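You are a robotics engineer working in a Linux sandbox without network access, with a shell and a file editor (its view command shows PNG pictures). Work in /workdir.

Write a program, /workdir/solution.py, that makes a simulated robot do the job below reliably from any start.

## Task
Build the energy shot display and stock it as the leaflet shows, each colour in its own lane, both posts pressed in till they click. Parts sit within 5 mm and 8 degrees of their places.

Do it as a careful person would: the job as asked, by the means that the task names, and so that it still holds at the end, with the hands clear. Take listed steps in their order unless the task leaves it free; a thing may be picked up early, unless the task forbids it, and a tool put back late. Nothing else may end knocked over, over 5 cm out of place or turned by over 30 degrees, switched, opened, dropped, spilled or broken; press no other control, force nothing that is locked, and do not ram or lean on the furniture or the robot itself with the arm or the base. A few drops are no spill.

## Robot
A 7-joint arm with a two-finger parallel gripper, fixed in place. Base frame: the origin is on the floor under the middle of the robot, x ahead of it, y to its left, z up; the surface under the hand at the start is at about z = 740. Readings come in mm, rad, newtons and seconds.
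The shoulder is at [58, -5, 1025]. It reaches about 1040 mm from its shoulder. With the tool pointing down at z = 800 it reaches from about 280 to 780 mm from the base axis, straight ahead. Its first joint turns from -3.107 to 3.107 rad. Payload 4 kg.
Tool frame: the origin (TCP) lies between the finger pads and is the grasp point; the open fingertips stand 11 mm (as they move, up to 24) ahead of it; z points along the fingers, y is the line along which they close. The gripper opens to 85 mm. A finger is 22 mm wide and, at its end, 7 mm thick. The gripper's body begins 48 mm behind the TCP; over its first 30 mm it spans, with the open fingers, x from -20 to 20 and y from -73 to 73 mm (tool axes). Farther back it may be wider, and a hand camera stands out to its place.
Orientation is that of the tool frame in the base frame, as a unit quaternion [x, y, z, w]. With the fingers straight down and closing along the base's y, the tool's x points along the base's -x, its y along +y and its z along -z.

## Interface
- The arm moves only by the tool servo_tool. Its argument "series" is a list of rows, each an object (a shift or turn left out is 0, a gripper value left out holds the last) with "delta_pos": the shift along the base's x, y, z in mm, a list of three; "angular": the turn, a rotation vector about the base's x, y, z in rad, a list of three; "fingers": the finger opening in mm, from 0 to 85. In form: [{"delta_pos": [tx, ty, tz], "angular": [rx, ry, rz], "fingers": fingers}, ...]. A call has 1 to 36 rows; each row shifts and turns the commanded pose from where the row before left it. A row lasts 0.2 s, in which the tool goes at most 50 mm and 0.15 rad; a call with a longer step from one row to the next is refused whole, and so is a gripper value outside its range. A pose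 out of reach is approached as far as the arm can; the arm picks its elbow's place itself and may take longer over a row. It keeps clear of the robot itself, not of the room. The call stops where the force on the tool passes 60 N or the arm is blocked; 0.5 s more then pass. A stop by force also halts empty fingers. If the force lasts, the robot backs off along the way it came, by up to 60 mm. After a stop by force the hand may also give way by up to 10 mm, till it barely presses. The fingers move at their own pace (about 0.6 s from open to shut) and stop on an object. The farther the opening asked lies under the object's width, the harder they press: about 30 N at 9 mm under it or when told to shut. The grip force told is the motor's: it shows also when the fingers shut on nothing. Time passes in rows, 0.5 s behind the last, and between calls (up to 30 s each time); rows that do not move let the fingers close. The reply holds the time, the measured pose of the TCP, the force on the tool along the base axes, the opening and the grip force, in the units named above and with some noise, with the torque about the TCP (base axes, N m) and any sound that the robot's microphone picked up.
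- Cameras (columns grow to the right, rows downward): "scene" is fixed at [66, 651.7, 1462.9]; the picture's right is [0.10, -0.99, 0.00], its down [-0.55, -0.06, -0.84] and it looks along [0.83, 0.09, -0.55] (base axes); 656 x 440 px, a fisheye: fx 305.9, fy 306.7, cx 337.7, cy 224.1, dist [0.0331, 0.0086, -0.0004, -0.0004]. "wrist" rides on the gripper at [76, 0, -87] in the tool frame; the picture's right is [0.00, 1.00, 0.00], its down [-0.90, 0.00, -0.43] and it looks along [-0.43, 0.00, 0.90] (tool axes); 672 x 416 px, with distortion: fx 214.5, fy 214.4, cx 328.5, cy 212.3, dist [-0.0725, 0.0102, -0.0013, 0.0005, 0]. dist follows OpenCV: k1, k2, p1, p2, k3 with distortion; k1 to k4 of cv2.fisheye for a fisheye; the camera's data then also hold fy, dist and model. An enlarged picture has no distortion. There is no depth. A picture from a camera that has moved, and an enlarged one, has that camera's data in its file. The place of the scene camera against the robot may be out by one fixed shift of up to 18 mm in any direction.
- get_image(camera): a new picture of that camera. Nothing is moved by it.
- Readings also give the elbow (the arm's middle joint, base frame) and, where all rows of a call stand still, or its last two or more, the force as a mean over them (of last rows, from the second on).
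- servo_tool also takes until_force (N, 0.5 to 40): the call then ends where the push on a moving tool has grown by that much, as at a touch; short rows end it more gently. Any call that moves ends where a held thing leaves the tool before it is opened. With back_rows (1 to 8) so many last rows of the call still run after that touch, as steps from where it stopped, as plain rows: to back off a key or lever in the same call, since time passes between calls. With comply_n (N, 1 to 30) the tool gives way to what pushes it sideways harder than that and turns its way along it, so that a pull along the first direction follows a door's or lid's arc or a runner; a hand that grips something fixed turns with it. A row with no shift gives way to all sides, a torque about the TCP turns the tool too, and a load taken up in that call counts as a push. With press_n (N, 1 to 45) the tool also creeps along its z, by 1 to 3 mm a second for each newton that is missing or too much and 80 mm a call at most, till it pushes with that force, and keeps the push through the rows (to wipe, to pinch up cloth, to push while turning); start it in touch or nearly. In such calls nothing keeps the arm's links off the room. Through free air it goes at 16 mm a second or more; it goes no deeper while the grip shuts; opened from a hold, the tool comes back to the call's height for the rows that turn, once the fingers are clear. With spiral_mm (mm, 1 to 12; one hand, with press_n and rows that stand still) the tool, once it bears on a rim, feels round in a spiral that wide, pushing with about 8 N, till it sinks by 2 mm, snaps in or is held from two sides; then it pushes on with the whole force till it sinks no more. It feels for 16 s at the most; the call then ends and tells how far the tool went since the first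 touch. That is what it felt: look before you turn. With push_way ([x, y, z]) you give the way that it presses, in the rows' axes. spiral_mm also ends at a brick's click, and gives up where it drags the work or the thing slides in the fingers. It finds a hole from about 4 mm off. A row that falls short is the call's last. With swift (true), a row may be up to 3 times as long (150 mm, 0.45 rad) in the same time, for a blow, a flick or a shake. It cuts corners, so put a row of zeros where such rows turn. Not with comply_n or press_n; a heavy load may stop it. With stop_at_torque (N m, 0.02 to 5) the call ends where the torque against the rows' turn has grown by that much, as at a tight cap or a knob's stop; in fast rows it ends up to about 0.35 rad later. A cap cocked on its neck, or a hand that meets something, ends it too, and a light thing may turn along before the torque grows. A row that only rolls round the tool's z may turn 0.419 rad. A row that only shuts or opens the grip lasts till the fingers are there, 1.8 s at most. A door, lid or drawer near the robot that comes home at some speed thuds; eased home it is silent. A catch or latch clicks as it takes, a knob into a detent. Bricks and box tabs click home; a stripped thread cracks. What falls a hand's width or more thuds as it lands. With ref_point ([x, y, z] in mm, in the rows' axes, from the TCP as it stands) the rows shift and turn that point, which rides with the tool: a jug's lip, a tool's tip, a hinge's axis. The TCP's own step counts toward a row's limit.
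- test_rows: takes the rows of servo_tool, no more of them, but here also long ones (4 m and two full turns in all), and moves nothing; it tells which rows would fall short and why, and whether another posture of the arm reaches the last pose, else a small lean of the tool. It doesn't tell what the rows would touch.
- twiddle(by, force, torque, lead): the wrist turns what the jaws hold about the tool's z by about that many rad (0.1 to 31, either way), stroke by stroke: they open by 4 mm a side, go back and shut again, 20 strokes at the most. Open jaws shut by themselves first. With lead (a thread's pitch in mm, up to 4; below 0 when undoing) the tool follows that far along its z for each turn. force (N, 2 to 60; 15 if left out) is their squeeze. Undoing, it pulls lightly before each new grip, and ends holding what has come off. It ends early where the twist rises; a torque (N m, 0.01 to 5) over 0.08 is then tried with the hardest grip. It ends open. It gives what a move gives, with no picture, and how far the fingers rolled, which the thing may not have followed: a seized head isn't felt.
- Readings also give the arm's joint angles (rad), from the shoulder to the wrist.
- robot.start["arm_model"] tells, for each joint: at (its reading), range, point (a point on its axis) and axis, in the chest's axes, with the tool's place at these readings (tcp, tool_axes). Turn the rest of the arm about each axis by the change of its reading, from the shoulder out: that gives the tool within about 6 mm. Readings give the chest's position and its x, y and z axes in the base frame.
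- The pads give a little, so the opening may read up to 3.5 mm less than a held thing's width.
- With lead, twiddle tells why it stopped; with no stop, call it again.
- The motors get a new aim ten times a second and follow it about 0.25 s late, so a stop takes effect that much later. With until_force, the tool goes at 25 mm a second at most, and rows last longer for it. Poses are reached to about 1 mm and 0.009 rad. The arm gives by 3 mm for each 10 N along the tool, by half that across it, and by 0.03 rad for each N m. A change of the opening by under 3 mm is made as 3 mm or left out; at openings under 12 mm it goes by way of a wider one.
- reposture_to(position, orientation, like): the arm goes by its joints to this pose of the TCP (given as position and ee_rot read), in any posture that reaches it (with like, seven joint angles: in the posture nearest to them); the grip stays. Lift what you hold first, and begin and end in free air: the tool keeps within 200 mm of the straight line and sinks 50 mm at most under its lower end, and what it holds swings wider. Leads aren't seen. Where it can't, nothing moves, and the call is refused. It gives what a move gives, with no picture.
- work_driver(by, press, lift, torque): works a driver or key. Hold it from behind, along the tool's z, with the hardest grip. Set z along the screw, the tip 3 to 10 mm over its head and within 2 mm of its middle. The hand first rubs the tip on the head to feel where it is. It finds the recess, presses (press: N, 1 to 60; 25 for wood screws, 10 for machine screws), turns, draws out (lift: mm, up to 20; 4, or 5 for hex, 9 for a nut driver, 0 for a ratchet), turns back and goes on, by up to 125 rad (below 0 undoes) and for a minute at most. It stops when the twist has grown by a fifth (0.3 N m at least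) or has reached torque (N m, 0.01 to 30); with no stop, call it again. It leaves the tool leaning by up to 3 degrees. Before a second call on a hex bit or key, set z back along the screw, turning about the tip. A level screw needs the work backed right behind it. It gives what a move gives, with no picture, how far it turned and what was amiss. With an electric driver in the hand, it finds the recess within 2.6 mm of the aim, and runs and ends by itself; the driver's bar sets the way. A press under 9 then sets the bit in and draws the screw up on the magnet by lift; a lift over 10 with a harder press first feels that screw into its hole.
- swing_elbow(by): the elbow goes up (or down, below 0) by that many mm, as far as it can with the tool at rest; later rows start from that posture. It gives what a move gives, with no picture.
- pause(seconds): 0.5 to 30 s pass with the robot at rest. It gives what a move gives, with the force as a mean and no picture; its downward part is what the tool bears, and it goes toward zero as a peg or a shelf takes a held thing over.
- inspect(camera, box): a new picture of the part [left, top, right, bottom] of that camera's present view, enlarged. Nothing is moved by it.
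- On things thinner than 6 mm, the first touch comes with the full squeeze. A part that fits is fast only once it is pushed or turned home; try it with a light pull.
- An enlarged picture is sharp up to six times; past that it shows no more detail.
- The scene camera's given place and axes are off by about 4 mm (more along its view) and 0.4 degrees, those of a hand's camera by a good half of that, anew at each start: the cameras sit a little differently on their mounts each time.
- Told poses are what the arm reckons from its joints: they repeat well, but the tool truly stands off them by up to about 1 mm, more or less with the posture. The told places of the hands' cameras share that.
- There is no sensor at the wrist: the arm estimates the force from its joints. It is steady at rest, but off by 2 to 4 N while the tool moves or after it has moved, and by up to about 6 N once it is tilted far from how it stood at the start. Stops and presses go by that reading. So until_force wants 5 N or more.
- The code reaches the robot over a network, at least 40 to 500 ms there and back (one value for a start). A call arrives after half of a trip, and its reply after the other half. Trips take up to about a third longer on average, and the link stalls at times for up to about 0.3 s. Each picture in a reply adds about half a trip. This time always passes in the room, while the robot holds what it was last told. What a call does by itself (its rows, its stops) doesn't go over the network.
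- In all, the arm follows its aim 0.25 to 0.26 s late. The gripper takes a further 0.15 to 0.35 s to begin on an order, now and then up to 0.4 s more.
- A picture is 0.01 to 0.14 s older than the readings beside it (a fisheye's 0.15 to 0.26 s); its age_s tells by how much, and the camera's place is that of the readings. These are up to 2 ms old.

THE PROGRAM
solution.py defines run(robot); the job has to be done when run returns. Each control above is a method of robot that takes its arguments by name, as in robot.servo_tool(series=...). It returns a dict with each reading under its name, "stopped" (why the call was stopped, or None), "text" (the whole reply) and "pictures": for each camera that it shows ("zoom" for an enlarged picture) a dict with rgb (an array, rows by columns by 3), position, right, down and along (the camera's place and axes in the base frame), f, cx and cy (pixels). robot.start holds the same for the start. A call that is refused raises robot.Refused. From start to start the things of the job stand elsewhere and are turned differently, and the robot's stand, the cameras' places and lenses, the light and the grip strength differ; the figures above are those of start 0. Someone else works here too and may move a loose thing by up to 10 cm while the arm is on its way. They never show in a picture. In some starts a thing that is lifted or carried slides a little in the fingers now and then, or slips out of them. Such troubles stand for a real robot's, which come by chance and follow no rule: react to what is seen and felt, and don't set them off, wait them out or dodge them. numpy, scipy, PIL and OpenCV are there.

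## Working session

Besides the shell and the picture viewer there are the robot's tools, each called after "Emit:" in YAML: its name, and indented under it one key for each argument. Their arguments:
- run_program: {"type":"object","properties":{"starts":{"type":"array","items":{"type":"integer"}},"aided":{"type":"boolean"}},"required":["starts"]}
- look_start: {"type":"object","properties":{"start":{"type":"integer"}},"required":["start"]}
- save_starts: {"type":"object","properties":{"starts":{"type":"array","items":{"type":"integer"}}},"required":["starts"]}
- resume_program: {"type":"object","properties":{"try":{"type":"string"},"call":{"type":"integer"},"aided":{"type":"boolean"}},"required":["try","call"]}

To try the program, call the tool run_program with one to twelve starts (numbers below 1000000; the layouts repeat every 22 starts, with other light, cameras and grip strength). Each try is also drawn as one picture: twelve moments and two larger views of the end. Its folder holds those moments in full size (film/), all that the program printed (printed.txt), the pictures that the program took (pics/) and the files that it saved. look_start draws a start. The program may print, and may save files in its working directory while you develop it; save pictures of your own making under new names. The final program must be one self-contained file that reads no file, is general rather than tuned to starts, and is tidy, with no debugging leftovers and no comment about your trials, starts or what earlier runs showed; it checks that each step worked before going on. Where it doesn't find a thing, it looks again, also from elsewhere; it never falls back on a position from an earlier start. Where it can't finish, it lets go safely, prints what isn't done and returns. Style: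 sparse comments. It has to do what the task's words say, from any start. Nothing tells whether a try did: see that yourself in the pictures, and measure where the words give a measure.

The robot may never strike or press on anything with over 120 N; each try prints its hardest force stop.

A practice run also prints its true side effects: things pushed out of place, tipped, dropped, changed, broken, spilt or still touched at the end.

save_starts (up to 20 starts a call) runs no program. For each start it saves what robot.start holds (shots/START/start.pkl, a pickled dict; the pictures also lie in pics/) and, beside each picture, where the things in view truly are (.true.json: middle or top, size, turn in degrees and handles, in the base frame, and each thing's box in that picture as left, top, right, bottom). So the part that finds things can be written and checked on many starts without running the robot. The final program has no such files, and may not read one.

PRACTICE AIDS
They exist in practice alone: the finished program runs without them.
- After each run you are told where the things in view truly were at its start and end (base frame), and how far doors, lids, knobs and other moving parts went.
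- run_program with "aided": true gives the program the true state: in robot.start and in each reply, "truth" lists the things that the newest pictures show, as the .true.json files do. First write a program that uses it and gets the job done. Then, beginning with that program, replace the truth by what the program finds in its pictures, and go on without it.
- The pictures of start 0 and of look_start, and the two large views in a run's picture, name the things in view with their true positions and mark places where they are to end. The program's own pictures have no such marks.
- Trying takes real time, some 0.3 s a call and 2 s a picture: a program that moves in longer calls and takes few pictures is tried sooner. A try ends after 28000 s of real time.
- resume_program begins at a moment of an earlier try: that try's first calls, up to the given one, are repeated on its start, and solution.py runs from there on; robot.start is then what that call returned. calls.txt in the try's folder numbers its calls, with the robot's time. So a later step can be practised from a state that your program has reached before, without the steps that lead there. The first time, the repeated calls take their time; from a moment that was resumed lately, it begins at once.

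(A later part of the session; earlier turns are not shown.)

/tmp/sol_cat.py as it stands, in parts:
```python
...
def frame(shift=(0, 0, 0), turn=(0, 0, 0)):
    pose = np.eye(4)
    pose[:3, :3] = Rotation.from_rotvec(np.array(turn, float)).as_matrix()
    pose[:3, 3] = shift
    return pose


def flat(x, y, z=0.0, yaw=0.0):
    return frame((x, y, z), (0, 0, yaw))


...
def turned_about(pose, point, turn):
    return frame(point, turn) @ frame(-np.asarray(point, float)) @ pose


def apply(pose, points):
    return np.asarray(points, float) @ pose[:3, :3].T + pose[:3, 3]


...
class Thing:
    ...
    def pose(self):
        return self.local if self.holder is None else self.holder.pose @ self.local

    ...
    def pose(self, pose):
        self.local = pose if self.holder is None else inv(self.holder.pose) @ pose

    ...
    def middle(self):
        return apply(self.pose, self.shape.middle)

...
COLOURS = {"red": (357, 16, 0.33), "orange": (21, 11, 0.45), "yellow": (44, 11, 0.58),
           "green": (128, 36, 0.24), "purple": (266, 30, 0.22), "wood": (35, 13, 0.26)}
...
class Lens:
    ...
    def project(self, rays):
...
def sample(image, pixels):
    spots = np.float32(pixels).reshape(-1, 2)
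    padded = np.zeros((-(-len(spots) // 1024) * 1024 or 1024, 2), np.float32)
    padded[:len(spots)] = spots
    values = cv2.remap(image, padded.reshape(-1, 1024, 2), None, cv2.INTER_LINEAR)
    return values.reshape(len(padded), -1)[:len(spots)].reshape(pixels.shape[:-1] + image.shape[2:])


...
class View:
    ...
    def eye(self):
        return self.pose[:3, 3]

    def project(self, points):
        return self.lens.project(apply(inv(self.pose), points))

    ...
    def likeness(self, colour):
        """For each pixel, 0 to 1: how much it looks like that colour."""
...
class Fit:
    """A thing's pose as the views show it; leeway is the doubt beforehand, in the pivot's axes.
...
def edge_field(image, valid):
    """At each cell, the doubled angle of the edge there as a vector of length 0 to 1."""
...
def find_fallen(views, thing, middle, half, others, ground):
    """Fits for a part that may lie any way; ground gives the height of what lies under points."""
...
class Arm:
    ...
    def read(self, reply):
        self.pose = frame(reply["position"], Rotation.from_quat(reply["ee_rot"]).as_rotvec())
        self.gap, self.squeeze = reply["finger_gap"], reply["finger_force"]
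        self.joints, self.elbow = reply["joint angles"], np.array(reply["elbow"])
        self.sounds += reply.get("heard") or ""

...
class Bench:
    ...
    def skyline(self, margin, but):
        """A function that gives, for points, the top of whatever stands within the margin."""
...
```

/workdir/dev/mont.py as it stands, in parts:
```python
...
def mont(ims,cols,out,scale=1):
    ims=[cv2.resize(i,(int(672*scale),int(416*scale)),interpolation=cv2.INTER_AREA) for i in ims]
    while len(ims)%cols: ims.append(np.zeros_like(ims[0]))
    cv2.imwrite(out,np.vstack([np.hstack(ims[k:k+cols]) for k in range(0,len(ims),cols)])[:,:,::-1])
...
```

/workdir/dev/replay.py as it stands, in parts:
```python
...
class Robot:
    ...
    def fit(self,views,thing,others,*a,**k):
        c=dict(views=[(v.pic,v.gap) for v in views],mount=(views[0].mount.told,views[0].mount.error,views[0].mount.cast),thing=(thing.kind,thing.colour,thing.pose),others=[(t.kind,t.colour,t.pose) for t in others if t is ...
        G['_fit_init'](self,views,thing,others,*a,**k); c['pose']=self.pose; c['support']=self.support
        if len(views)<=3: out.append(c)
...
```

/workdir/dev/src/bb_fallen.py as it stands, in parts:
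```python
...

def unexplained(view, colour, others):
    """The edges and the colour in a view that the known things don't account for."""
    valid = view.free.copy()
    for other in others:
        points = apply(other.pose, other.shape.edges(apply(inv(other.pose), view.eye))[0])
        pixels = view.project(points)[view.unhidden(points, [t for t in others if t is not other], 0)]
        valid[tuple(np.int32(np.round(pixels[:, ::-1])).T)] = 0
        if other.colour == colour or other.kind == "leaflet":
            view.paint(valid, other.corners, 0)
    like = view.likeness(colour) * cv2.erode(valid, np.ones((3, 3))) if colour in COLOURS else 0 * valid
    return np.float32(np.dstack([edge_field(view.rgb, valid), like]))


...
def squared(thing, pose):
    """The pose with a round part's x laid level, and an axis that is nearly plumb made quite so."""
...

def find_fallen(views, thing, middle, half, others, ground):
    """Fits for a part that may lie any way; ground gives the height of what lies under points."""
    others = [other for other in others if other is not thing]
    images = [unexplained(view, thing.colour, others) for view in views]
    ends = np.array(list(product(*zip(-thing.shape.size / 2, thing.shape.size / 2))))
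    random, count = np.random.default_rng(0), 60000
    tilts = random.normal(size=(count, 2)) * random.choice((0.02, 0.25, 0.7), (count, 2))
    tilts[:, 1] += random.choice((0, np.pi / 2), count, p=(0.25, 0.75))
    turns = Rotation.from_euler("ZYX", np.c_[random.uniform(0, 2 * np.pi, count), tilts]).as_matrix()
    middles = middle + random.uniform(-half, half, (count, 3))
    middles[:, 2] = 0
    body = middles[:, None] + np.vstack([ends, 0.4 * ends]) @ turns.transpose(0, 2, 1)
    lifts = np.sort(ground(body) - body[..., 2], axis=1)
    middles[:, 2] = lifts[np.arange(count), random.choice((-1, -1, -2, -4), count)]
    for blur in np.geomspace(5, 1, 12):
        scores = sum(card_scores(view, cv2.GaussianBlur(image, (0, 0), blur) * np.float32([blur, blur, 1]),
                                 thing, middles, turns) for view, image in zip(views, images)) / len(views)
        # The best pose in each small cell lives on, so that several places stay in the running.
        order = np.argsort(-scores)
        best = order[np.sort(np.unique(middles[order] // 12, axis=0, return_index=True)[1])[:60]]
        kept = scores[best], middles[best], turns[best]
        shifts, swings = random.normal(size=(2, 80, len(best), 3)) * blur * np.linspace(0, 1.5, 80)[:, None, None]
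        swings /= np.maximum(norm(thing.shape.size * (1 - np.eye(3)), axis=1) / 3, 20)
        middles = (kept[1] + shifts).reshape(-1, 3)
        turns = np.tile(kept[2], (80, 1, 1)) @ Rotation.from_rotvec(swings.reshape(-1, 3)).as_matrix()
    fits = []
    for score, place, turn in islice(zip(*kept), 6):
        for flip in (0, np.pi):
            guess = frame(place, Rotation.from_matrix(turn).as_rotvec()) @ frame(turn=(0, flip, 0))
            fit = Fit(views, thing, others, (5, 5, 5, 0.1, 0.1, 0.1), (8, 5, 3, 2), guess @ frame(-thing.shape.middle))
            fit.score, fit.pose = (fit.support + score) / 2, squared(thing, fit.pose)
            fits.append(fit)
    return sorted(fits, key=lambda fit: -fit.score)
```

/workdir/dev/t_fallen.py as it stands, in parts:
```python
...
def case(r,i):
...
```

View /workdir/v/m.png

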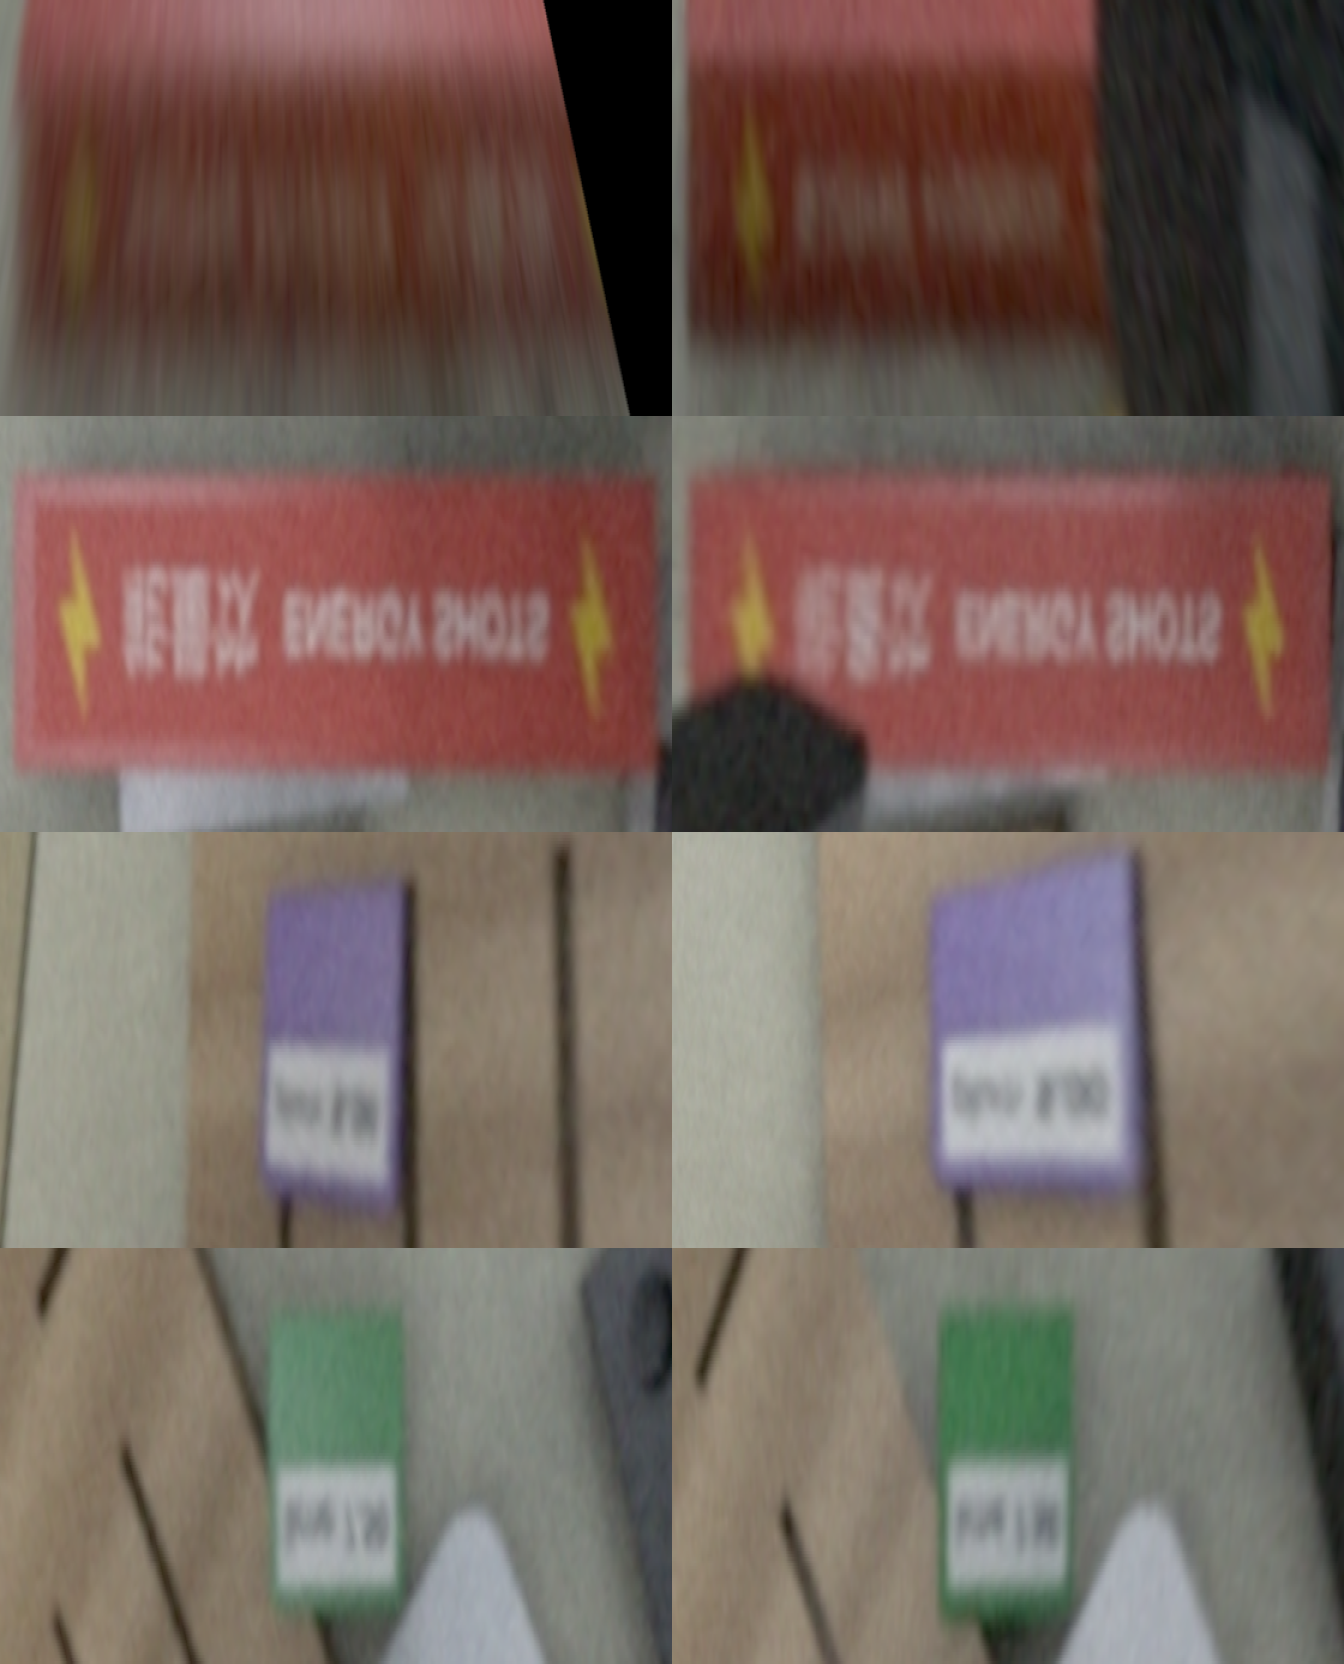

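```bash
cd /workdir/dev && python3 - <<'E'
p='src/bb_fallen.py'; s=open(p).read()
s=s.replace('''def unexplained(view, colour, others):''','''# Spots on a part's +y face that are printed white.
WHITE_PRINT = {"tag": list(product(range(-20, 21, 5), [2.5], (29, 43))),
               "header": list(product(range(38, 86, 2), [11], (18, 32)))}


def unexplained(view, colour, others):''')
a=s.index('def find_fallen'); 
s=s[:a]+'''def misprint(view, thing, pose):
    """How much of the part's own colour shows where it should be printed white."""
    if thing.kind not in WHITE_PRINT:
        return 0
    face = pose @ flat(0, 0, 0, np.pi * (apply(inv(pose), view.eye)[1] < 0))
    return sample(view.likeness(thing.colour), view.project(apply(face, WHITE_PRINT[thing.kind]))).mean()


def any_way_up(views, thing, others, pose, spans):
    """The best free fit of the part near this pose, whichever of its edges is the top."""
    turns = np.arange(0, 4, 1 if thing.kind == "tag" else 2) * np.pi / 2
    fits = [Fit(views, thing, others, (5, 5, 5, 0.1, 0.1, 0.1), spans,
                pose @ turned_about(np.eye(4), thing.shape.middle, (0, turn, 0))) for turn in turns]
    best = max(fits, key=lambda fit: fit.support + 0.08 * fit.pose[2, 2]
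               - 0.5 * np.mean([misprint(view, thing, fit.pose) for view in views]))
    best.pose = squared(thing, best.pose)
    return best


'''+s[a:]
a=s.index('    fits = []\n    for score, place, turn')
s=s[:a]+'''    fits = []
    for score, place, turn in zip(*kept):
        if len(fits) < 9 and sum(norm(place - apply(fit.pose, thing.shape.middle)) < 45 for fit in fits) < 3:
            guess = frame(place, Rotation.from_matrix(turn).as_rotvec()) @ frame(-thing.shape.middle)
            fits.append(any_way_up(views, thing, others, guess, (8, 5, 3, 2)))
            fits[-1].score = (fits[-1].support + score) / 2
    return sorted(fits, key=lambda fit: -fit.score)
'''
open(p,'w').write(s)
E
time python3 t_fallen.py 015 2>&1 | cut -c1-130
```

```text
015:2#0 panel 0.80/0.86 [465. 361. 805.] [-0. 0. 1.] err [ 1. 2. -1.] tilt 0 4s
015:2#1 divider 0.67/0.95 [341. 460. 738.] [0. 1. 0.] err [ 0. 2. -1.] tilt 90 5s
015:2#2 divider 0.66/0.95 [410. 532. 743.] [-0.05 1.  0.06] err [1. 3. 0.] tilt 89 5s
015:2#3 divider 0.42/0.47 [355. 136. 732.] [-0.5  0.15 0.85] err [ -54. -393. -11.] tilt 89 4s
015:2#4 bottle 0.23/0.25 [ 445. -104. 733.] [0.  0.99 0.13] 5s
015:2#5 tag 0.57/0.54 [258. 384. 742.] [-0.07 -0.59 -0.8 ] err [-4. 8. -9.] tilt 115 5s
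015:2#6 tag 0.80/0.78 [745. 106. 739.] [ 0. 1. -0.] err [ 1. 1. -0.] tilt 90 5s
015:2#7 tag 0.87/0.90 [197. 468. 758.] [0. 1. 0.] err [ 0. 2. -1.] tilt 90 3s
015:2#8 tag 0.81/0.84 [441. 20. 737.] [0. 1. 0.] err [ 2. 1. -2.] tilt 90 5s
015:2#9 tag 0.80/0.95 [130. 536. 757.] [ 0.03 0.99 -0.1 ] err [ 0. 2. -2.] tilt 90 4s
015:2#10 post 0.37/0.52 [ 744. -187. 750.] [ 0.  0.99 -0.14] 4s
015:2#11 post 0.51/0.75 [498. 204. 766.] [-0.  1. -0.1] 4s
015:6#0 panel 0.71/0.86 [611. 87. 773.] [ 0. 1. -0.] err [ 0. -1. 0.] tilt 90 5s
015:6#1 header 0.88/0.92 [301.  6. 767.] [0. 0. 1.] err [ 1. 1. -1.] tilt 0 4s
015:6#2 bottle 0.49/0.47 [444. 24. 789.] [0.  0.26 0.97] 5s
015:6#3 panel 0.76/0.80 [378. 46. 744.] [ 0. 1. -0.] err [ 0. -1. -1.] tilt 90 5s
015:6#4 panel 0.99/0.94 [368. 183. 772.] [-0.29 0.96 -0. ] err [ 1. 1. -1.] tilt 90 4s
015:6#5 panel 0.85/0.81 [ 460. -197. 745.] [-0. 1. -0.] err [ 0. 1. -0.] tilt 90 4s
015:6#6 divider 0.77/0.96 [550. 206. 745.] [0. 1. 0.] err [ 0. -0. 0.] tilt 90 5s
015:6#7 divider 0.62/0.96 [590. 197. 770.] [-0.07 1.  -0.06] err [1. 0. 0.] tilt 92 5s
015:6#8 divider 0.70/0.91 [ 579. -136. 745.] [ 0. 1. -0.] err [ 1. -1. 0.] tilt 90 5s
015:6#9 bottle 0.84/0.86 [395. -38. 759.] [ 0. 1. -0.] 4s
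015:6#10 bottle 0.60/0.68 [442. 38. 788.] [0. 0. 1.] 5s
015:6#11 tag 0.51/0.57 [529. 124. 775.] [0.04 0.99 0.16] err [-0. 0. 2.] tilt 90 6s
015:6#12 tag 0.66/0.58 [448. 231. 756.] [0.26 0.93 0.24] err [ 0. -0. -1.] tilt 78 5s
015:6#13 tag 0.72/0.78 [425. 437. 765.] [-0.07 1.  -0.05] err [ 1. 1. -0.] tilt 90 4s
015:6#14 post 0.41/0.50 [ 676. -550. 749.] [-0.  0.99 0.1 ] 5s
015:6#15 post 0.47/0.64 [580. -74. 775.] [0.  0.93 0.37] 4s
015:6#16 header 0.83/0.84 [580. 205. 758.] [0. 1. 0.] err [ 1. 0. -1.] tilt 90 4s
015:7#0 header 0.58/0.38 [327. -6. 770.] [0.  0.06 1. ] err [-1. 0. -1.] tilt 0 4s
015:7#1 panel 0.92/0.95 [384. 43. 766.] [-0.  0.87 -0.49] err [-0. 0. -1.] tilt 117 4s
015:7#2 divider 0.43/0.43 [346. 48. 750.] [0.29 0.44 0.85] err [-181. -136. -18.] tilt 58 4s
015:7#3 divider 0.72/0.99 [495. 201. 775.] [-0.02 0.97 0.25] err [-0. 1. -0.] tilt 78 5s
015:7#4 divider 0.44/0.44 [628.  9. 768.] [-0.24 -0.3 -0.93] err [-104. 109.  20.] tilt 90 4s
015:7#5 divider 0.34/0.42 [364. -51. 782.] [0.47 0.59 0.66] err [-163. -239.  15.] tilt 65 5s
015:7#6 bottle 0.68/0.79 [ 269. -125. 792.] [-0. 0. 1.] err [ 1. 0. -1.] tilt 0 4s
015:7#7 bottle 0.86/0.90 [ 400. -284. 762.] [-0. 1. -0.] 4s
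015:7#8 tag 0.32/0.32 [579. 275. 774.] [0.93 0.16 0.34] err [-34. -34.  6.] tilt 90 6s
015:7#9 tag 0.29/0.29 [ 463. -106. 736.] [0.42 0.17 0.89] err [-150. -415. -32.] tilt 90 7s
015:7#10 tag 0.67/0.56 [435. 208. 756.] [ 0.38 0.9 -0.21] err [ 2. 0. -3.] tilt 94 6s
015:7#11 tag 0.83/0.83 [450. 382. 767.] [ 0. 1. -0.] err [ 1. -1. -1.] tilt 90 6s
real	1m52.397s
user	3m26.906s
sys	0m9.840s
```

```bash
cd /workdir/dev && cat > /tmp/h.py <<'E'
import sys; sys.path.insert(0,'/workdir/dev')
from t_fallen import *
ims=[]
for r,i in (('015:7',2),('015:7',4),('015:7',5),('015:7',8)):
    c,V,b,th,T=case(r,i)
    print(r,i,c['middle'].round(),[t['centre'] for t in T])
    v=V[1]; im=np.uint8(255*(v.rgb/255)**0.7).copy()
    for t in T: cv2.circle(im,tuple(np.int32(v.project(t['centre'])).tolist()),3,(0,255,255),-1)
    ims.append(im)
mont(ims,2,'/workdir/v/m.png',1)
E
python3 /tmp/h.py
```

```text
015:7 2 [525. 130. 746.] [[527.0, 184.0, 768.0]]
015:7 4 [768. -67. 746.] [[732.0, -100.0, 748.0], [527.0, 188.0, 767.0]]
015:7 5 [548. -67. 746.] [[732.0, -100.0, 748.0], [527.0, 188.0, 767.0]]
015:7 8 [572. 107. 746.] [[613.0, 309.0, 768.0]]
```

View /workdir/v/m.png

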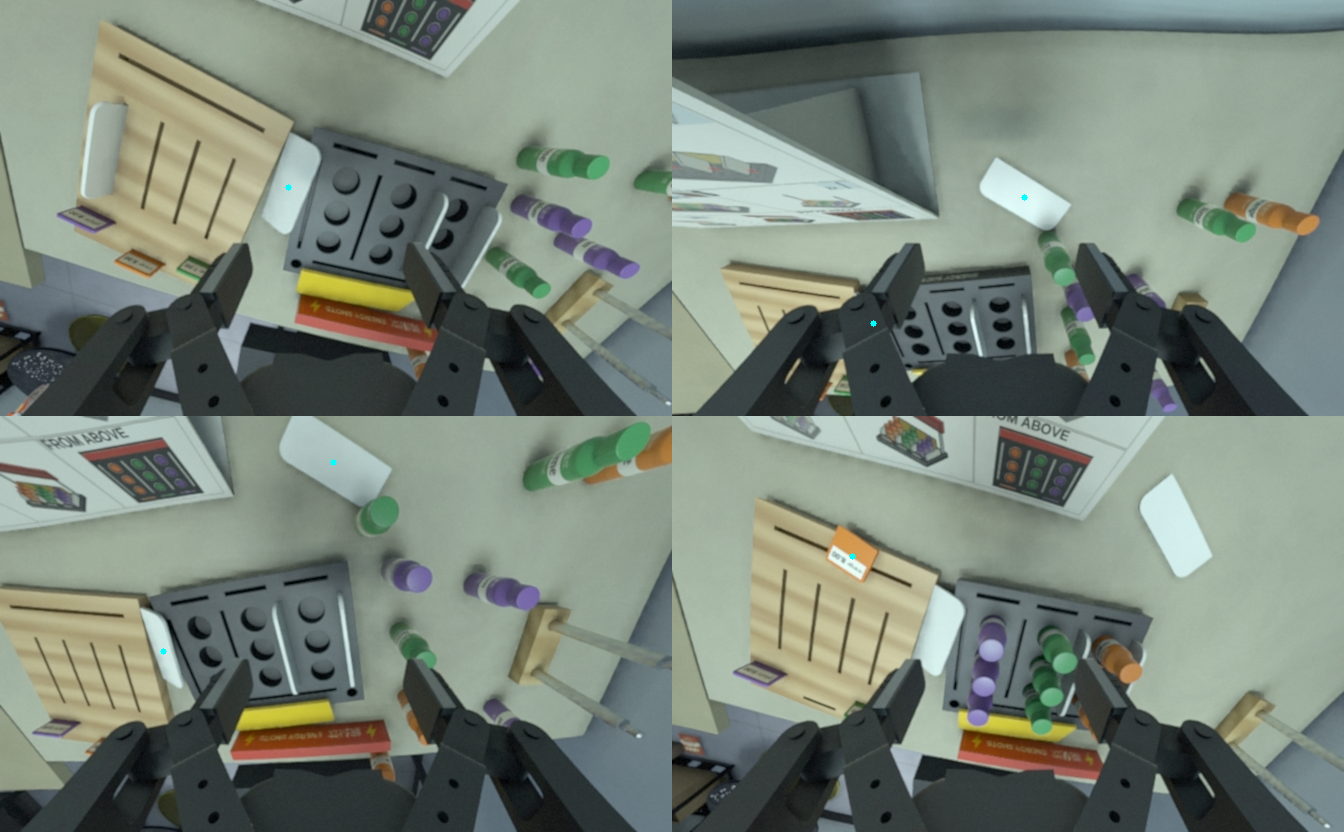

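```bash
cd /workdir/dev && python3 - <<'E'
p='src/bb_fallen.py'; s=open(p).read()
s=s.replace('''    like = view.likeness(colour) * cv2.erode(valid, np.ones((3, 3))) if colour in COLOURS else 0 * valid
    return np.float32(np.dstack([edge_field(view.rgb, valid), like]))
''','''    like = view.likeness(colour) if colour in COLOURS else 0
    if colour == "white":
        paleness = (cv2.GaussianBlur(view.rgb, (0, 0), 0.9) / view.mount.cast).min(axis=2)
        like = np.clip(5 * paleness / np.percentile(paleness[valid > 0], 75) - 5.4, 0, 1)
    return np.float32(np.dstack([edge_field(view.rgb, valid), like * cv2.erode(valid, np.ones((3, 3)))]))
''')
open(p,'w').write(s)
E
cat > /tmp/h.py <<'E'
import sys; sys.path.insert(0,'/workdir/dev')
from t_fallen import *
ims=[]
for r,i in (('015:7',2),('015:7',4),('015:2',2)):
    c,V,b,th,T=case(r,i)
    for v in V:
        u=unexplained(v,th.colour,[t for t in b.things if t is not th])
        ims.append(np.uint8(255*np.dstack([norm(u[...,:2],axis=2),u[...,2],v.rgb.mean(2)/255]).clip(0,1)))
mont(ims,3,'/workdir/v/m.png',0.7)
E
python3 /tmp/h.py; python3 t_fallen.py 015 only=2#1,2#2,2#3,6#6,6#7,6#8,7#2,7#3,7#4,7#5 > /tmp/o.txt; cut -c1-130 /tmp/o.txt;  python3 /tmp/h.py
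```

```text
015:2#1 divider 0.90/0.95 [341. 460. 738.] [0. 1. 0.] err [ 0. 2. -1.] tilt 90 3s
015:2#2 divider 0.84/0.95 [410. 532. 743.] [-0.05 1.  0.06] err [1. 3. 0.] tilt 89 3s
015:2#3 divider 0.45/0.55 [283. 220. 746.] [ 0.16 -0.16 0.97] err [-126. -309.  3.] tilt 89 5s
015:6#6 divider 1.01/0.96 [550. 206. 745.] [0. 1. 0.] err [ 0. -0. 0.] tilt 90 4s
015:6#7 divider 0.77/0.96 [590. 197. 770.] [-0.07 1.  -0.07] err [1. 0. 0.] tilt 92 4s
015:6#8 divider 0.84/0.91 [ 579. -136. 745.] [ 0. 1. -0.] err [ 1. -1. 0.] tilt 90 3s
015:7#2 divider 0.46/0.56 [355. 12. 777.] [0.17 0.51 0.84] err [-172. -172.  9.] tilt 58 4s
015:7#3 divider 0.93/0.99 [495. 201. 775.] [-0.02 0.97 0.25] err [-0. 1. -0.] tilt 78 4s
015:7#4 divider 0.99/1.00 [ 732. -100. 748.] [-0. 1. 0.] err [ 0. -0. 0.] tilt 90 4s
015:7#5 divider 0.33/0.36 [418. 48. 782.] [ 0.18 -0.38 0.91] err [-109. -140.  15.] tilt 65 5s
```

View /workdir/v/m.png

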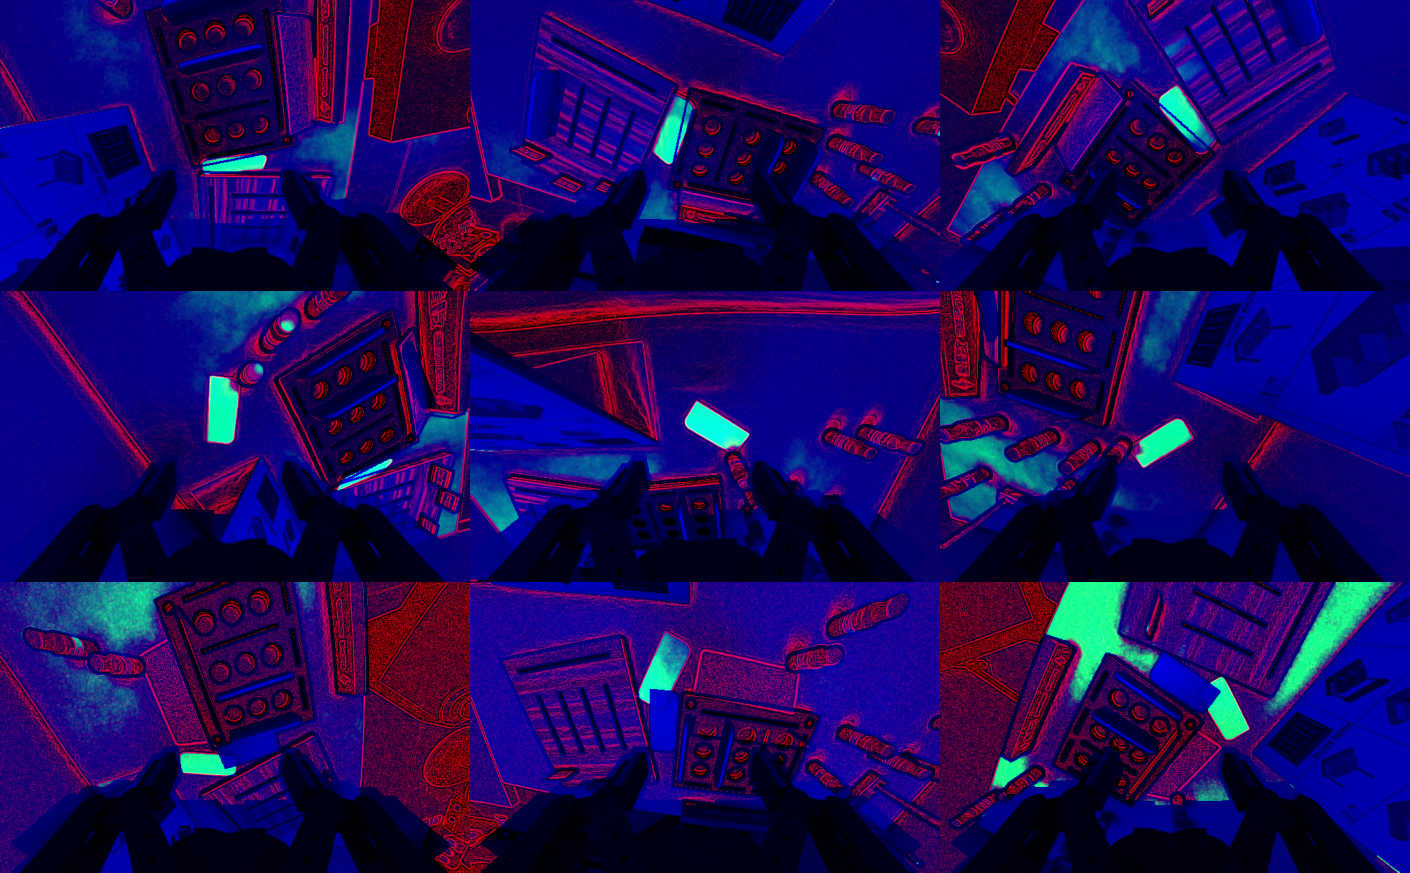

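```bash
cd /workdir/dev && cat > /tmp/h.py <<'E'
import sys; sys.path.insert(0,'/workdir/dev')
import t_fallen,lib
from t_fallen import *
c,V,b,th,T=case('015:7',2)
print([ (t.kind,t.middle.round()) for t in b.things if t.kind in('divider','panel')])
fits=find_fallen(V,th,c['middle'],150,b.things,b.skyline(0,th))
for f in fits: print('%.2f %.2f'%(2*f.score-f.support,f.support),apply(f.pose,th.shape.middle).round(),f.pose[2,:3])
fits=find_fallen(V,th,np.array([527,184,746.]),15,b.things,b.skyline(0,th))
for f in fits: print('   %.2f %.2f'%(2*f.score-f.support,f.support),apply(f.pose,th.shape.middle).round(),f.pose[2,:3])
E
python3 /tmp/h.py
```

```text
[('panel', array([384.,  43., 766.])), ('divider', array([515., -87., 780.])), ('divider', array([513.,  -7., 780.])), ('divider', array([514., 421., 779.])), ('divider', array([525., 130., 829.]))]
0.36 0.56 [355.  12. 777.] [0.17 0.51 0.84]
0.43 0.45 [346.  49. 751.] [0.29 0.46 0.84]
0.43 0.45 [345.  50. 749.] [0.32 0.45 0.83]
0.36 0.46 [360.  20. 781.] [0.16 0.48 0.86]
0.43 0.35 [353.  43. 757.] [0.45 0.47 0.75]
0.37 0.37 [363.  79. 784.] [0.6  0.47 0.65]
0.35 0.32 [375.  42. 804.] [-0.6   0.48  0.63]
   0.61 0.96 [527. 184. 767.] [-0.1  -0.84  0.54]
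   0.60 0.96 [527. 184. 767.] [0.1  0.84 0.54]
   0.60 0.96 [527. 184. 767.] [0.1  0.84 0.54]
   0.52 0.33 [514. 211. 710.] [-0.47 -0.1   0.87]
   0.52 0.29 [515. 208. 716.] [-0.49 -0.16  0.85]
   0.52 0.24 [522. 209. 717.] [-0.35 -0.09  0.93]
```

```bash
cd /workdir/dev && sed -i 's|middles\[order\] // 12, axis=0|middles[order, :2] // (6 + 4 * blur), axis=0|; s|np.float32(\[blur, blur, 1\])|np.float32([blur, blur, blur ** 0.5])|' src/bb_fallen.py && python3 t_fallen.py 015 2>&1 | awk '{print $1,$2,$3,$4,$5,$6,$7}' | tr '\n' ';' | sed 's/015://g'
```

```text
2#0 panel 0.80/0.86 [465. 361. 805.] [-0.;2#1 divider 0.90/0.95 [341. 460. 738.] [0.;2#2 divider 0.83/0.95 [410. 532. 743.] [-0.05;2#3 divider 0.45/0.57 [278. 227. 745.] [;2#4 bottle 0.23/0.25 [ 446. -104. 733.];2#5 tag 0.55/0.56 [258. 383. 743.] [;2#6 tag 0.79/0.76 [746. 106. 739.] [;2#7 tag 0.87/0.90 [197. 468. 758.] [0.;2#8 tag 0.81/0.84 [441. 20. 737.] [0.;2#9 tag 0.75/0.77 [130. 536. 758.] [-0.;2#10 post 0.33/0.47 [439. -59. 732.] [-0.;2#11 post 0.53/0.80 [498. 204. 766.] [;6#0 panel 0.71/0.86 [611. 87. 773.] [;6#1 header 0.51/0.25 [305. 16. 772.] [;6#2 bottle 0.46/0.37 [441. 29. 803.] [0.;6#3 panel 0.75/0.80 [378. 46. 744.] [;6#4 panel 0.99/0.94 [368. 183. 772.] [-0.29;6#5 panel 0.85/0.81 [ 460. -197. 745.];6#6 divider 1.01/0.96 [550. 206. 745.] [0.;6#7 divider 0.74/0.96 [590. 197. 770.] [-0.07;6#8 divider 0.85/0.91 [ 579. -136. 745.];6#9 bottle 0.85/0.86 [395. -38. 759.] [-0.;6#10 bottle 0.59/0.66 [441. 38. 789.] [-0.;6#11 tag 0.49/0.55 [529. 124. 775.] [0.03;6#12 tag 0.65/0.56 [449. 231. 755.] [0.28;6#13 tag 0.78/0.90 [425. 437. 763.] [;6#14 post 0.35/0.42 [ 592. -547. 770.];6#15 post 0.46/0.63 [580. -74. 775.] [0.;6#16 header 0.83/0.85 [580. 205. 758.] [0.;7#0 header 0.65/0.50 [326. -5. 778.] [0.07;7#1 panel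 0.92/0.95 [384. 43. 766.] [-0.;7#2 divider 0.78/0.96 [527. 184. 767.] [0.1;7#3 divider 0.93/0.99 [495. 201. 775.] [-0.02;7#4 divider 0.99/1.00 [ 733. -100. 748.];7#5 divider 0.50/0.67 [728. -95. 767.] [-0.06;7#6 bottle 0.68/0.76 [ 269. -125. 792.];7#7 bottle 0.86/0.89 [ 400. -284. 762.];7#8 tag 0.33/0.32 [715. -58. 765.] [0.67;7#9 tag 0.31/0.30 [485. -93. 769.] [;7#10 tag 0.68/0.55 [435. 208. 756.] [;7#11 tag 0.83/0.80 [450. 382. 767.] [;
```

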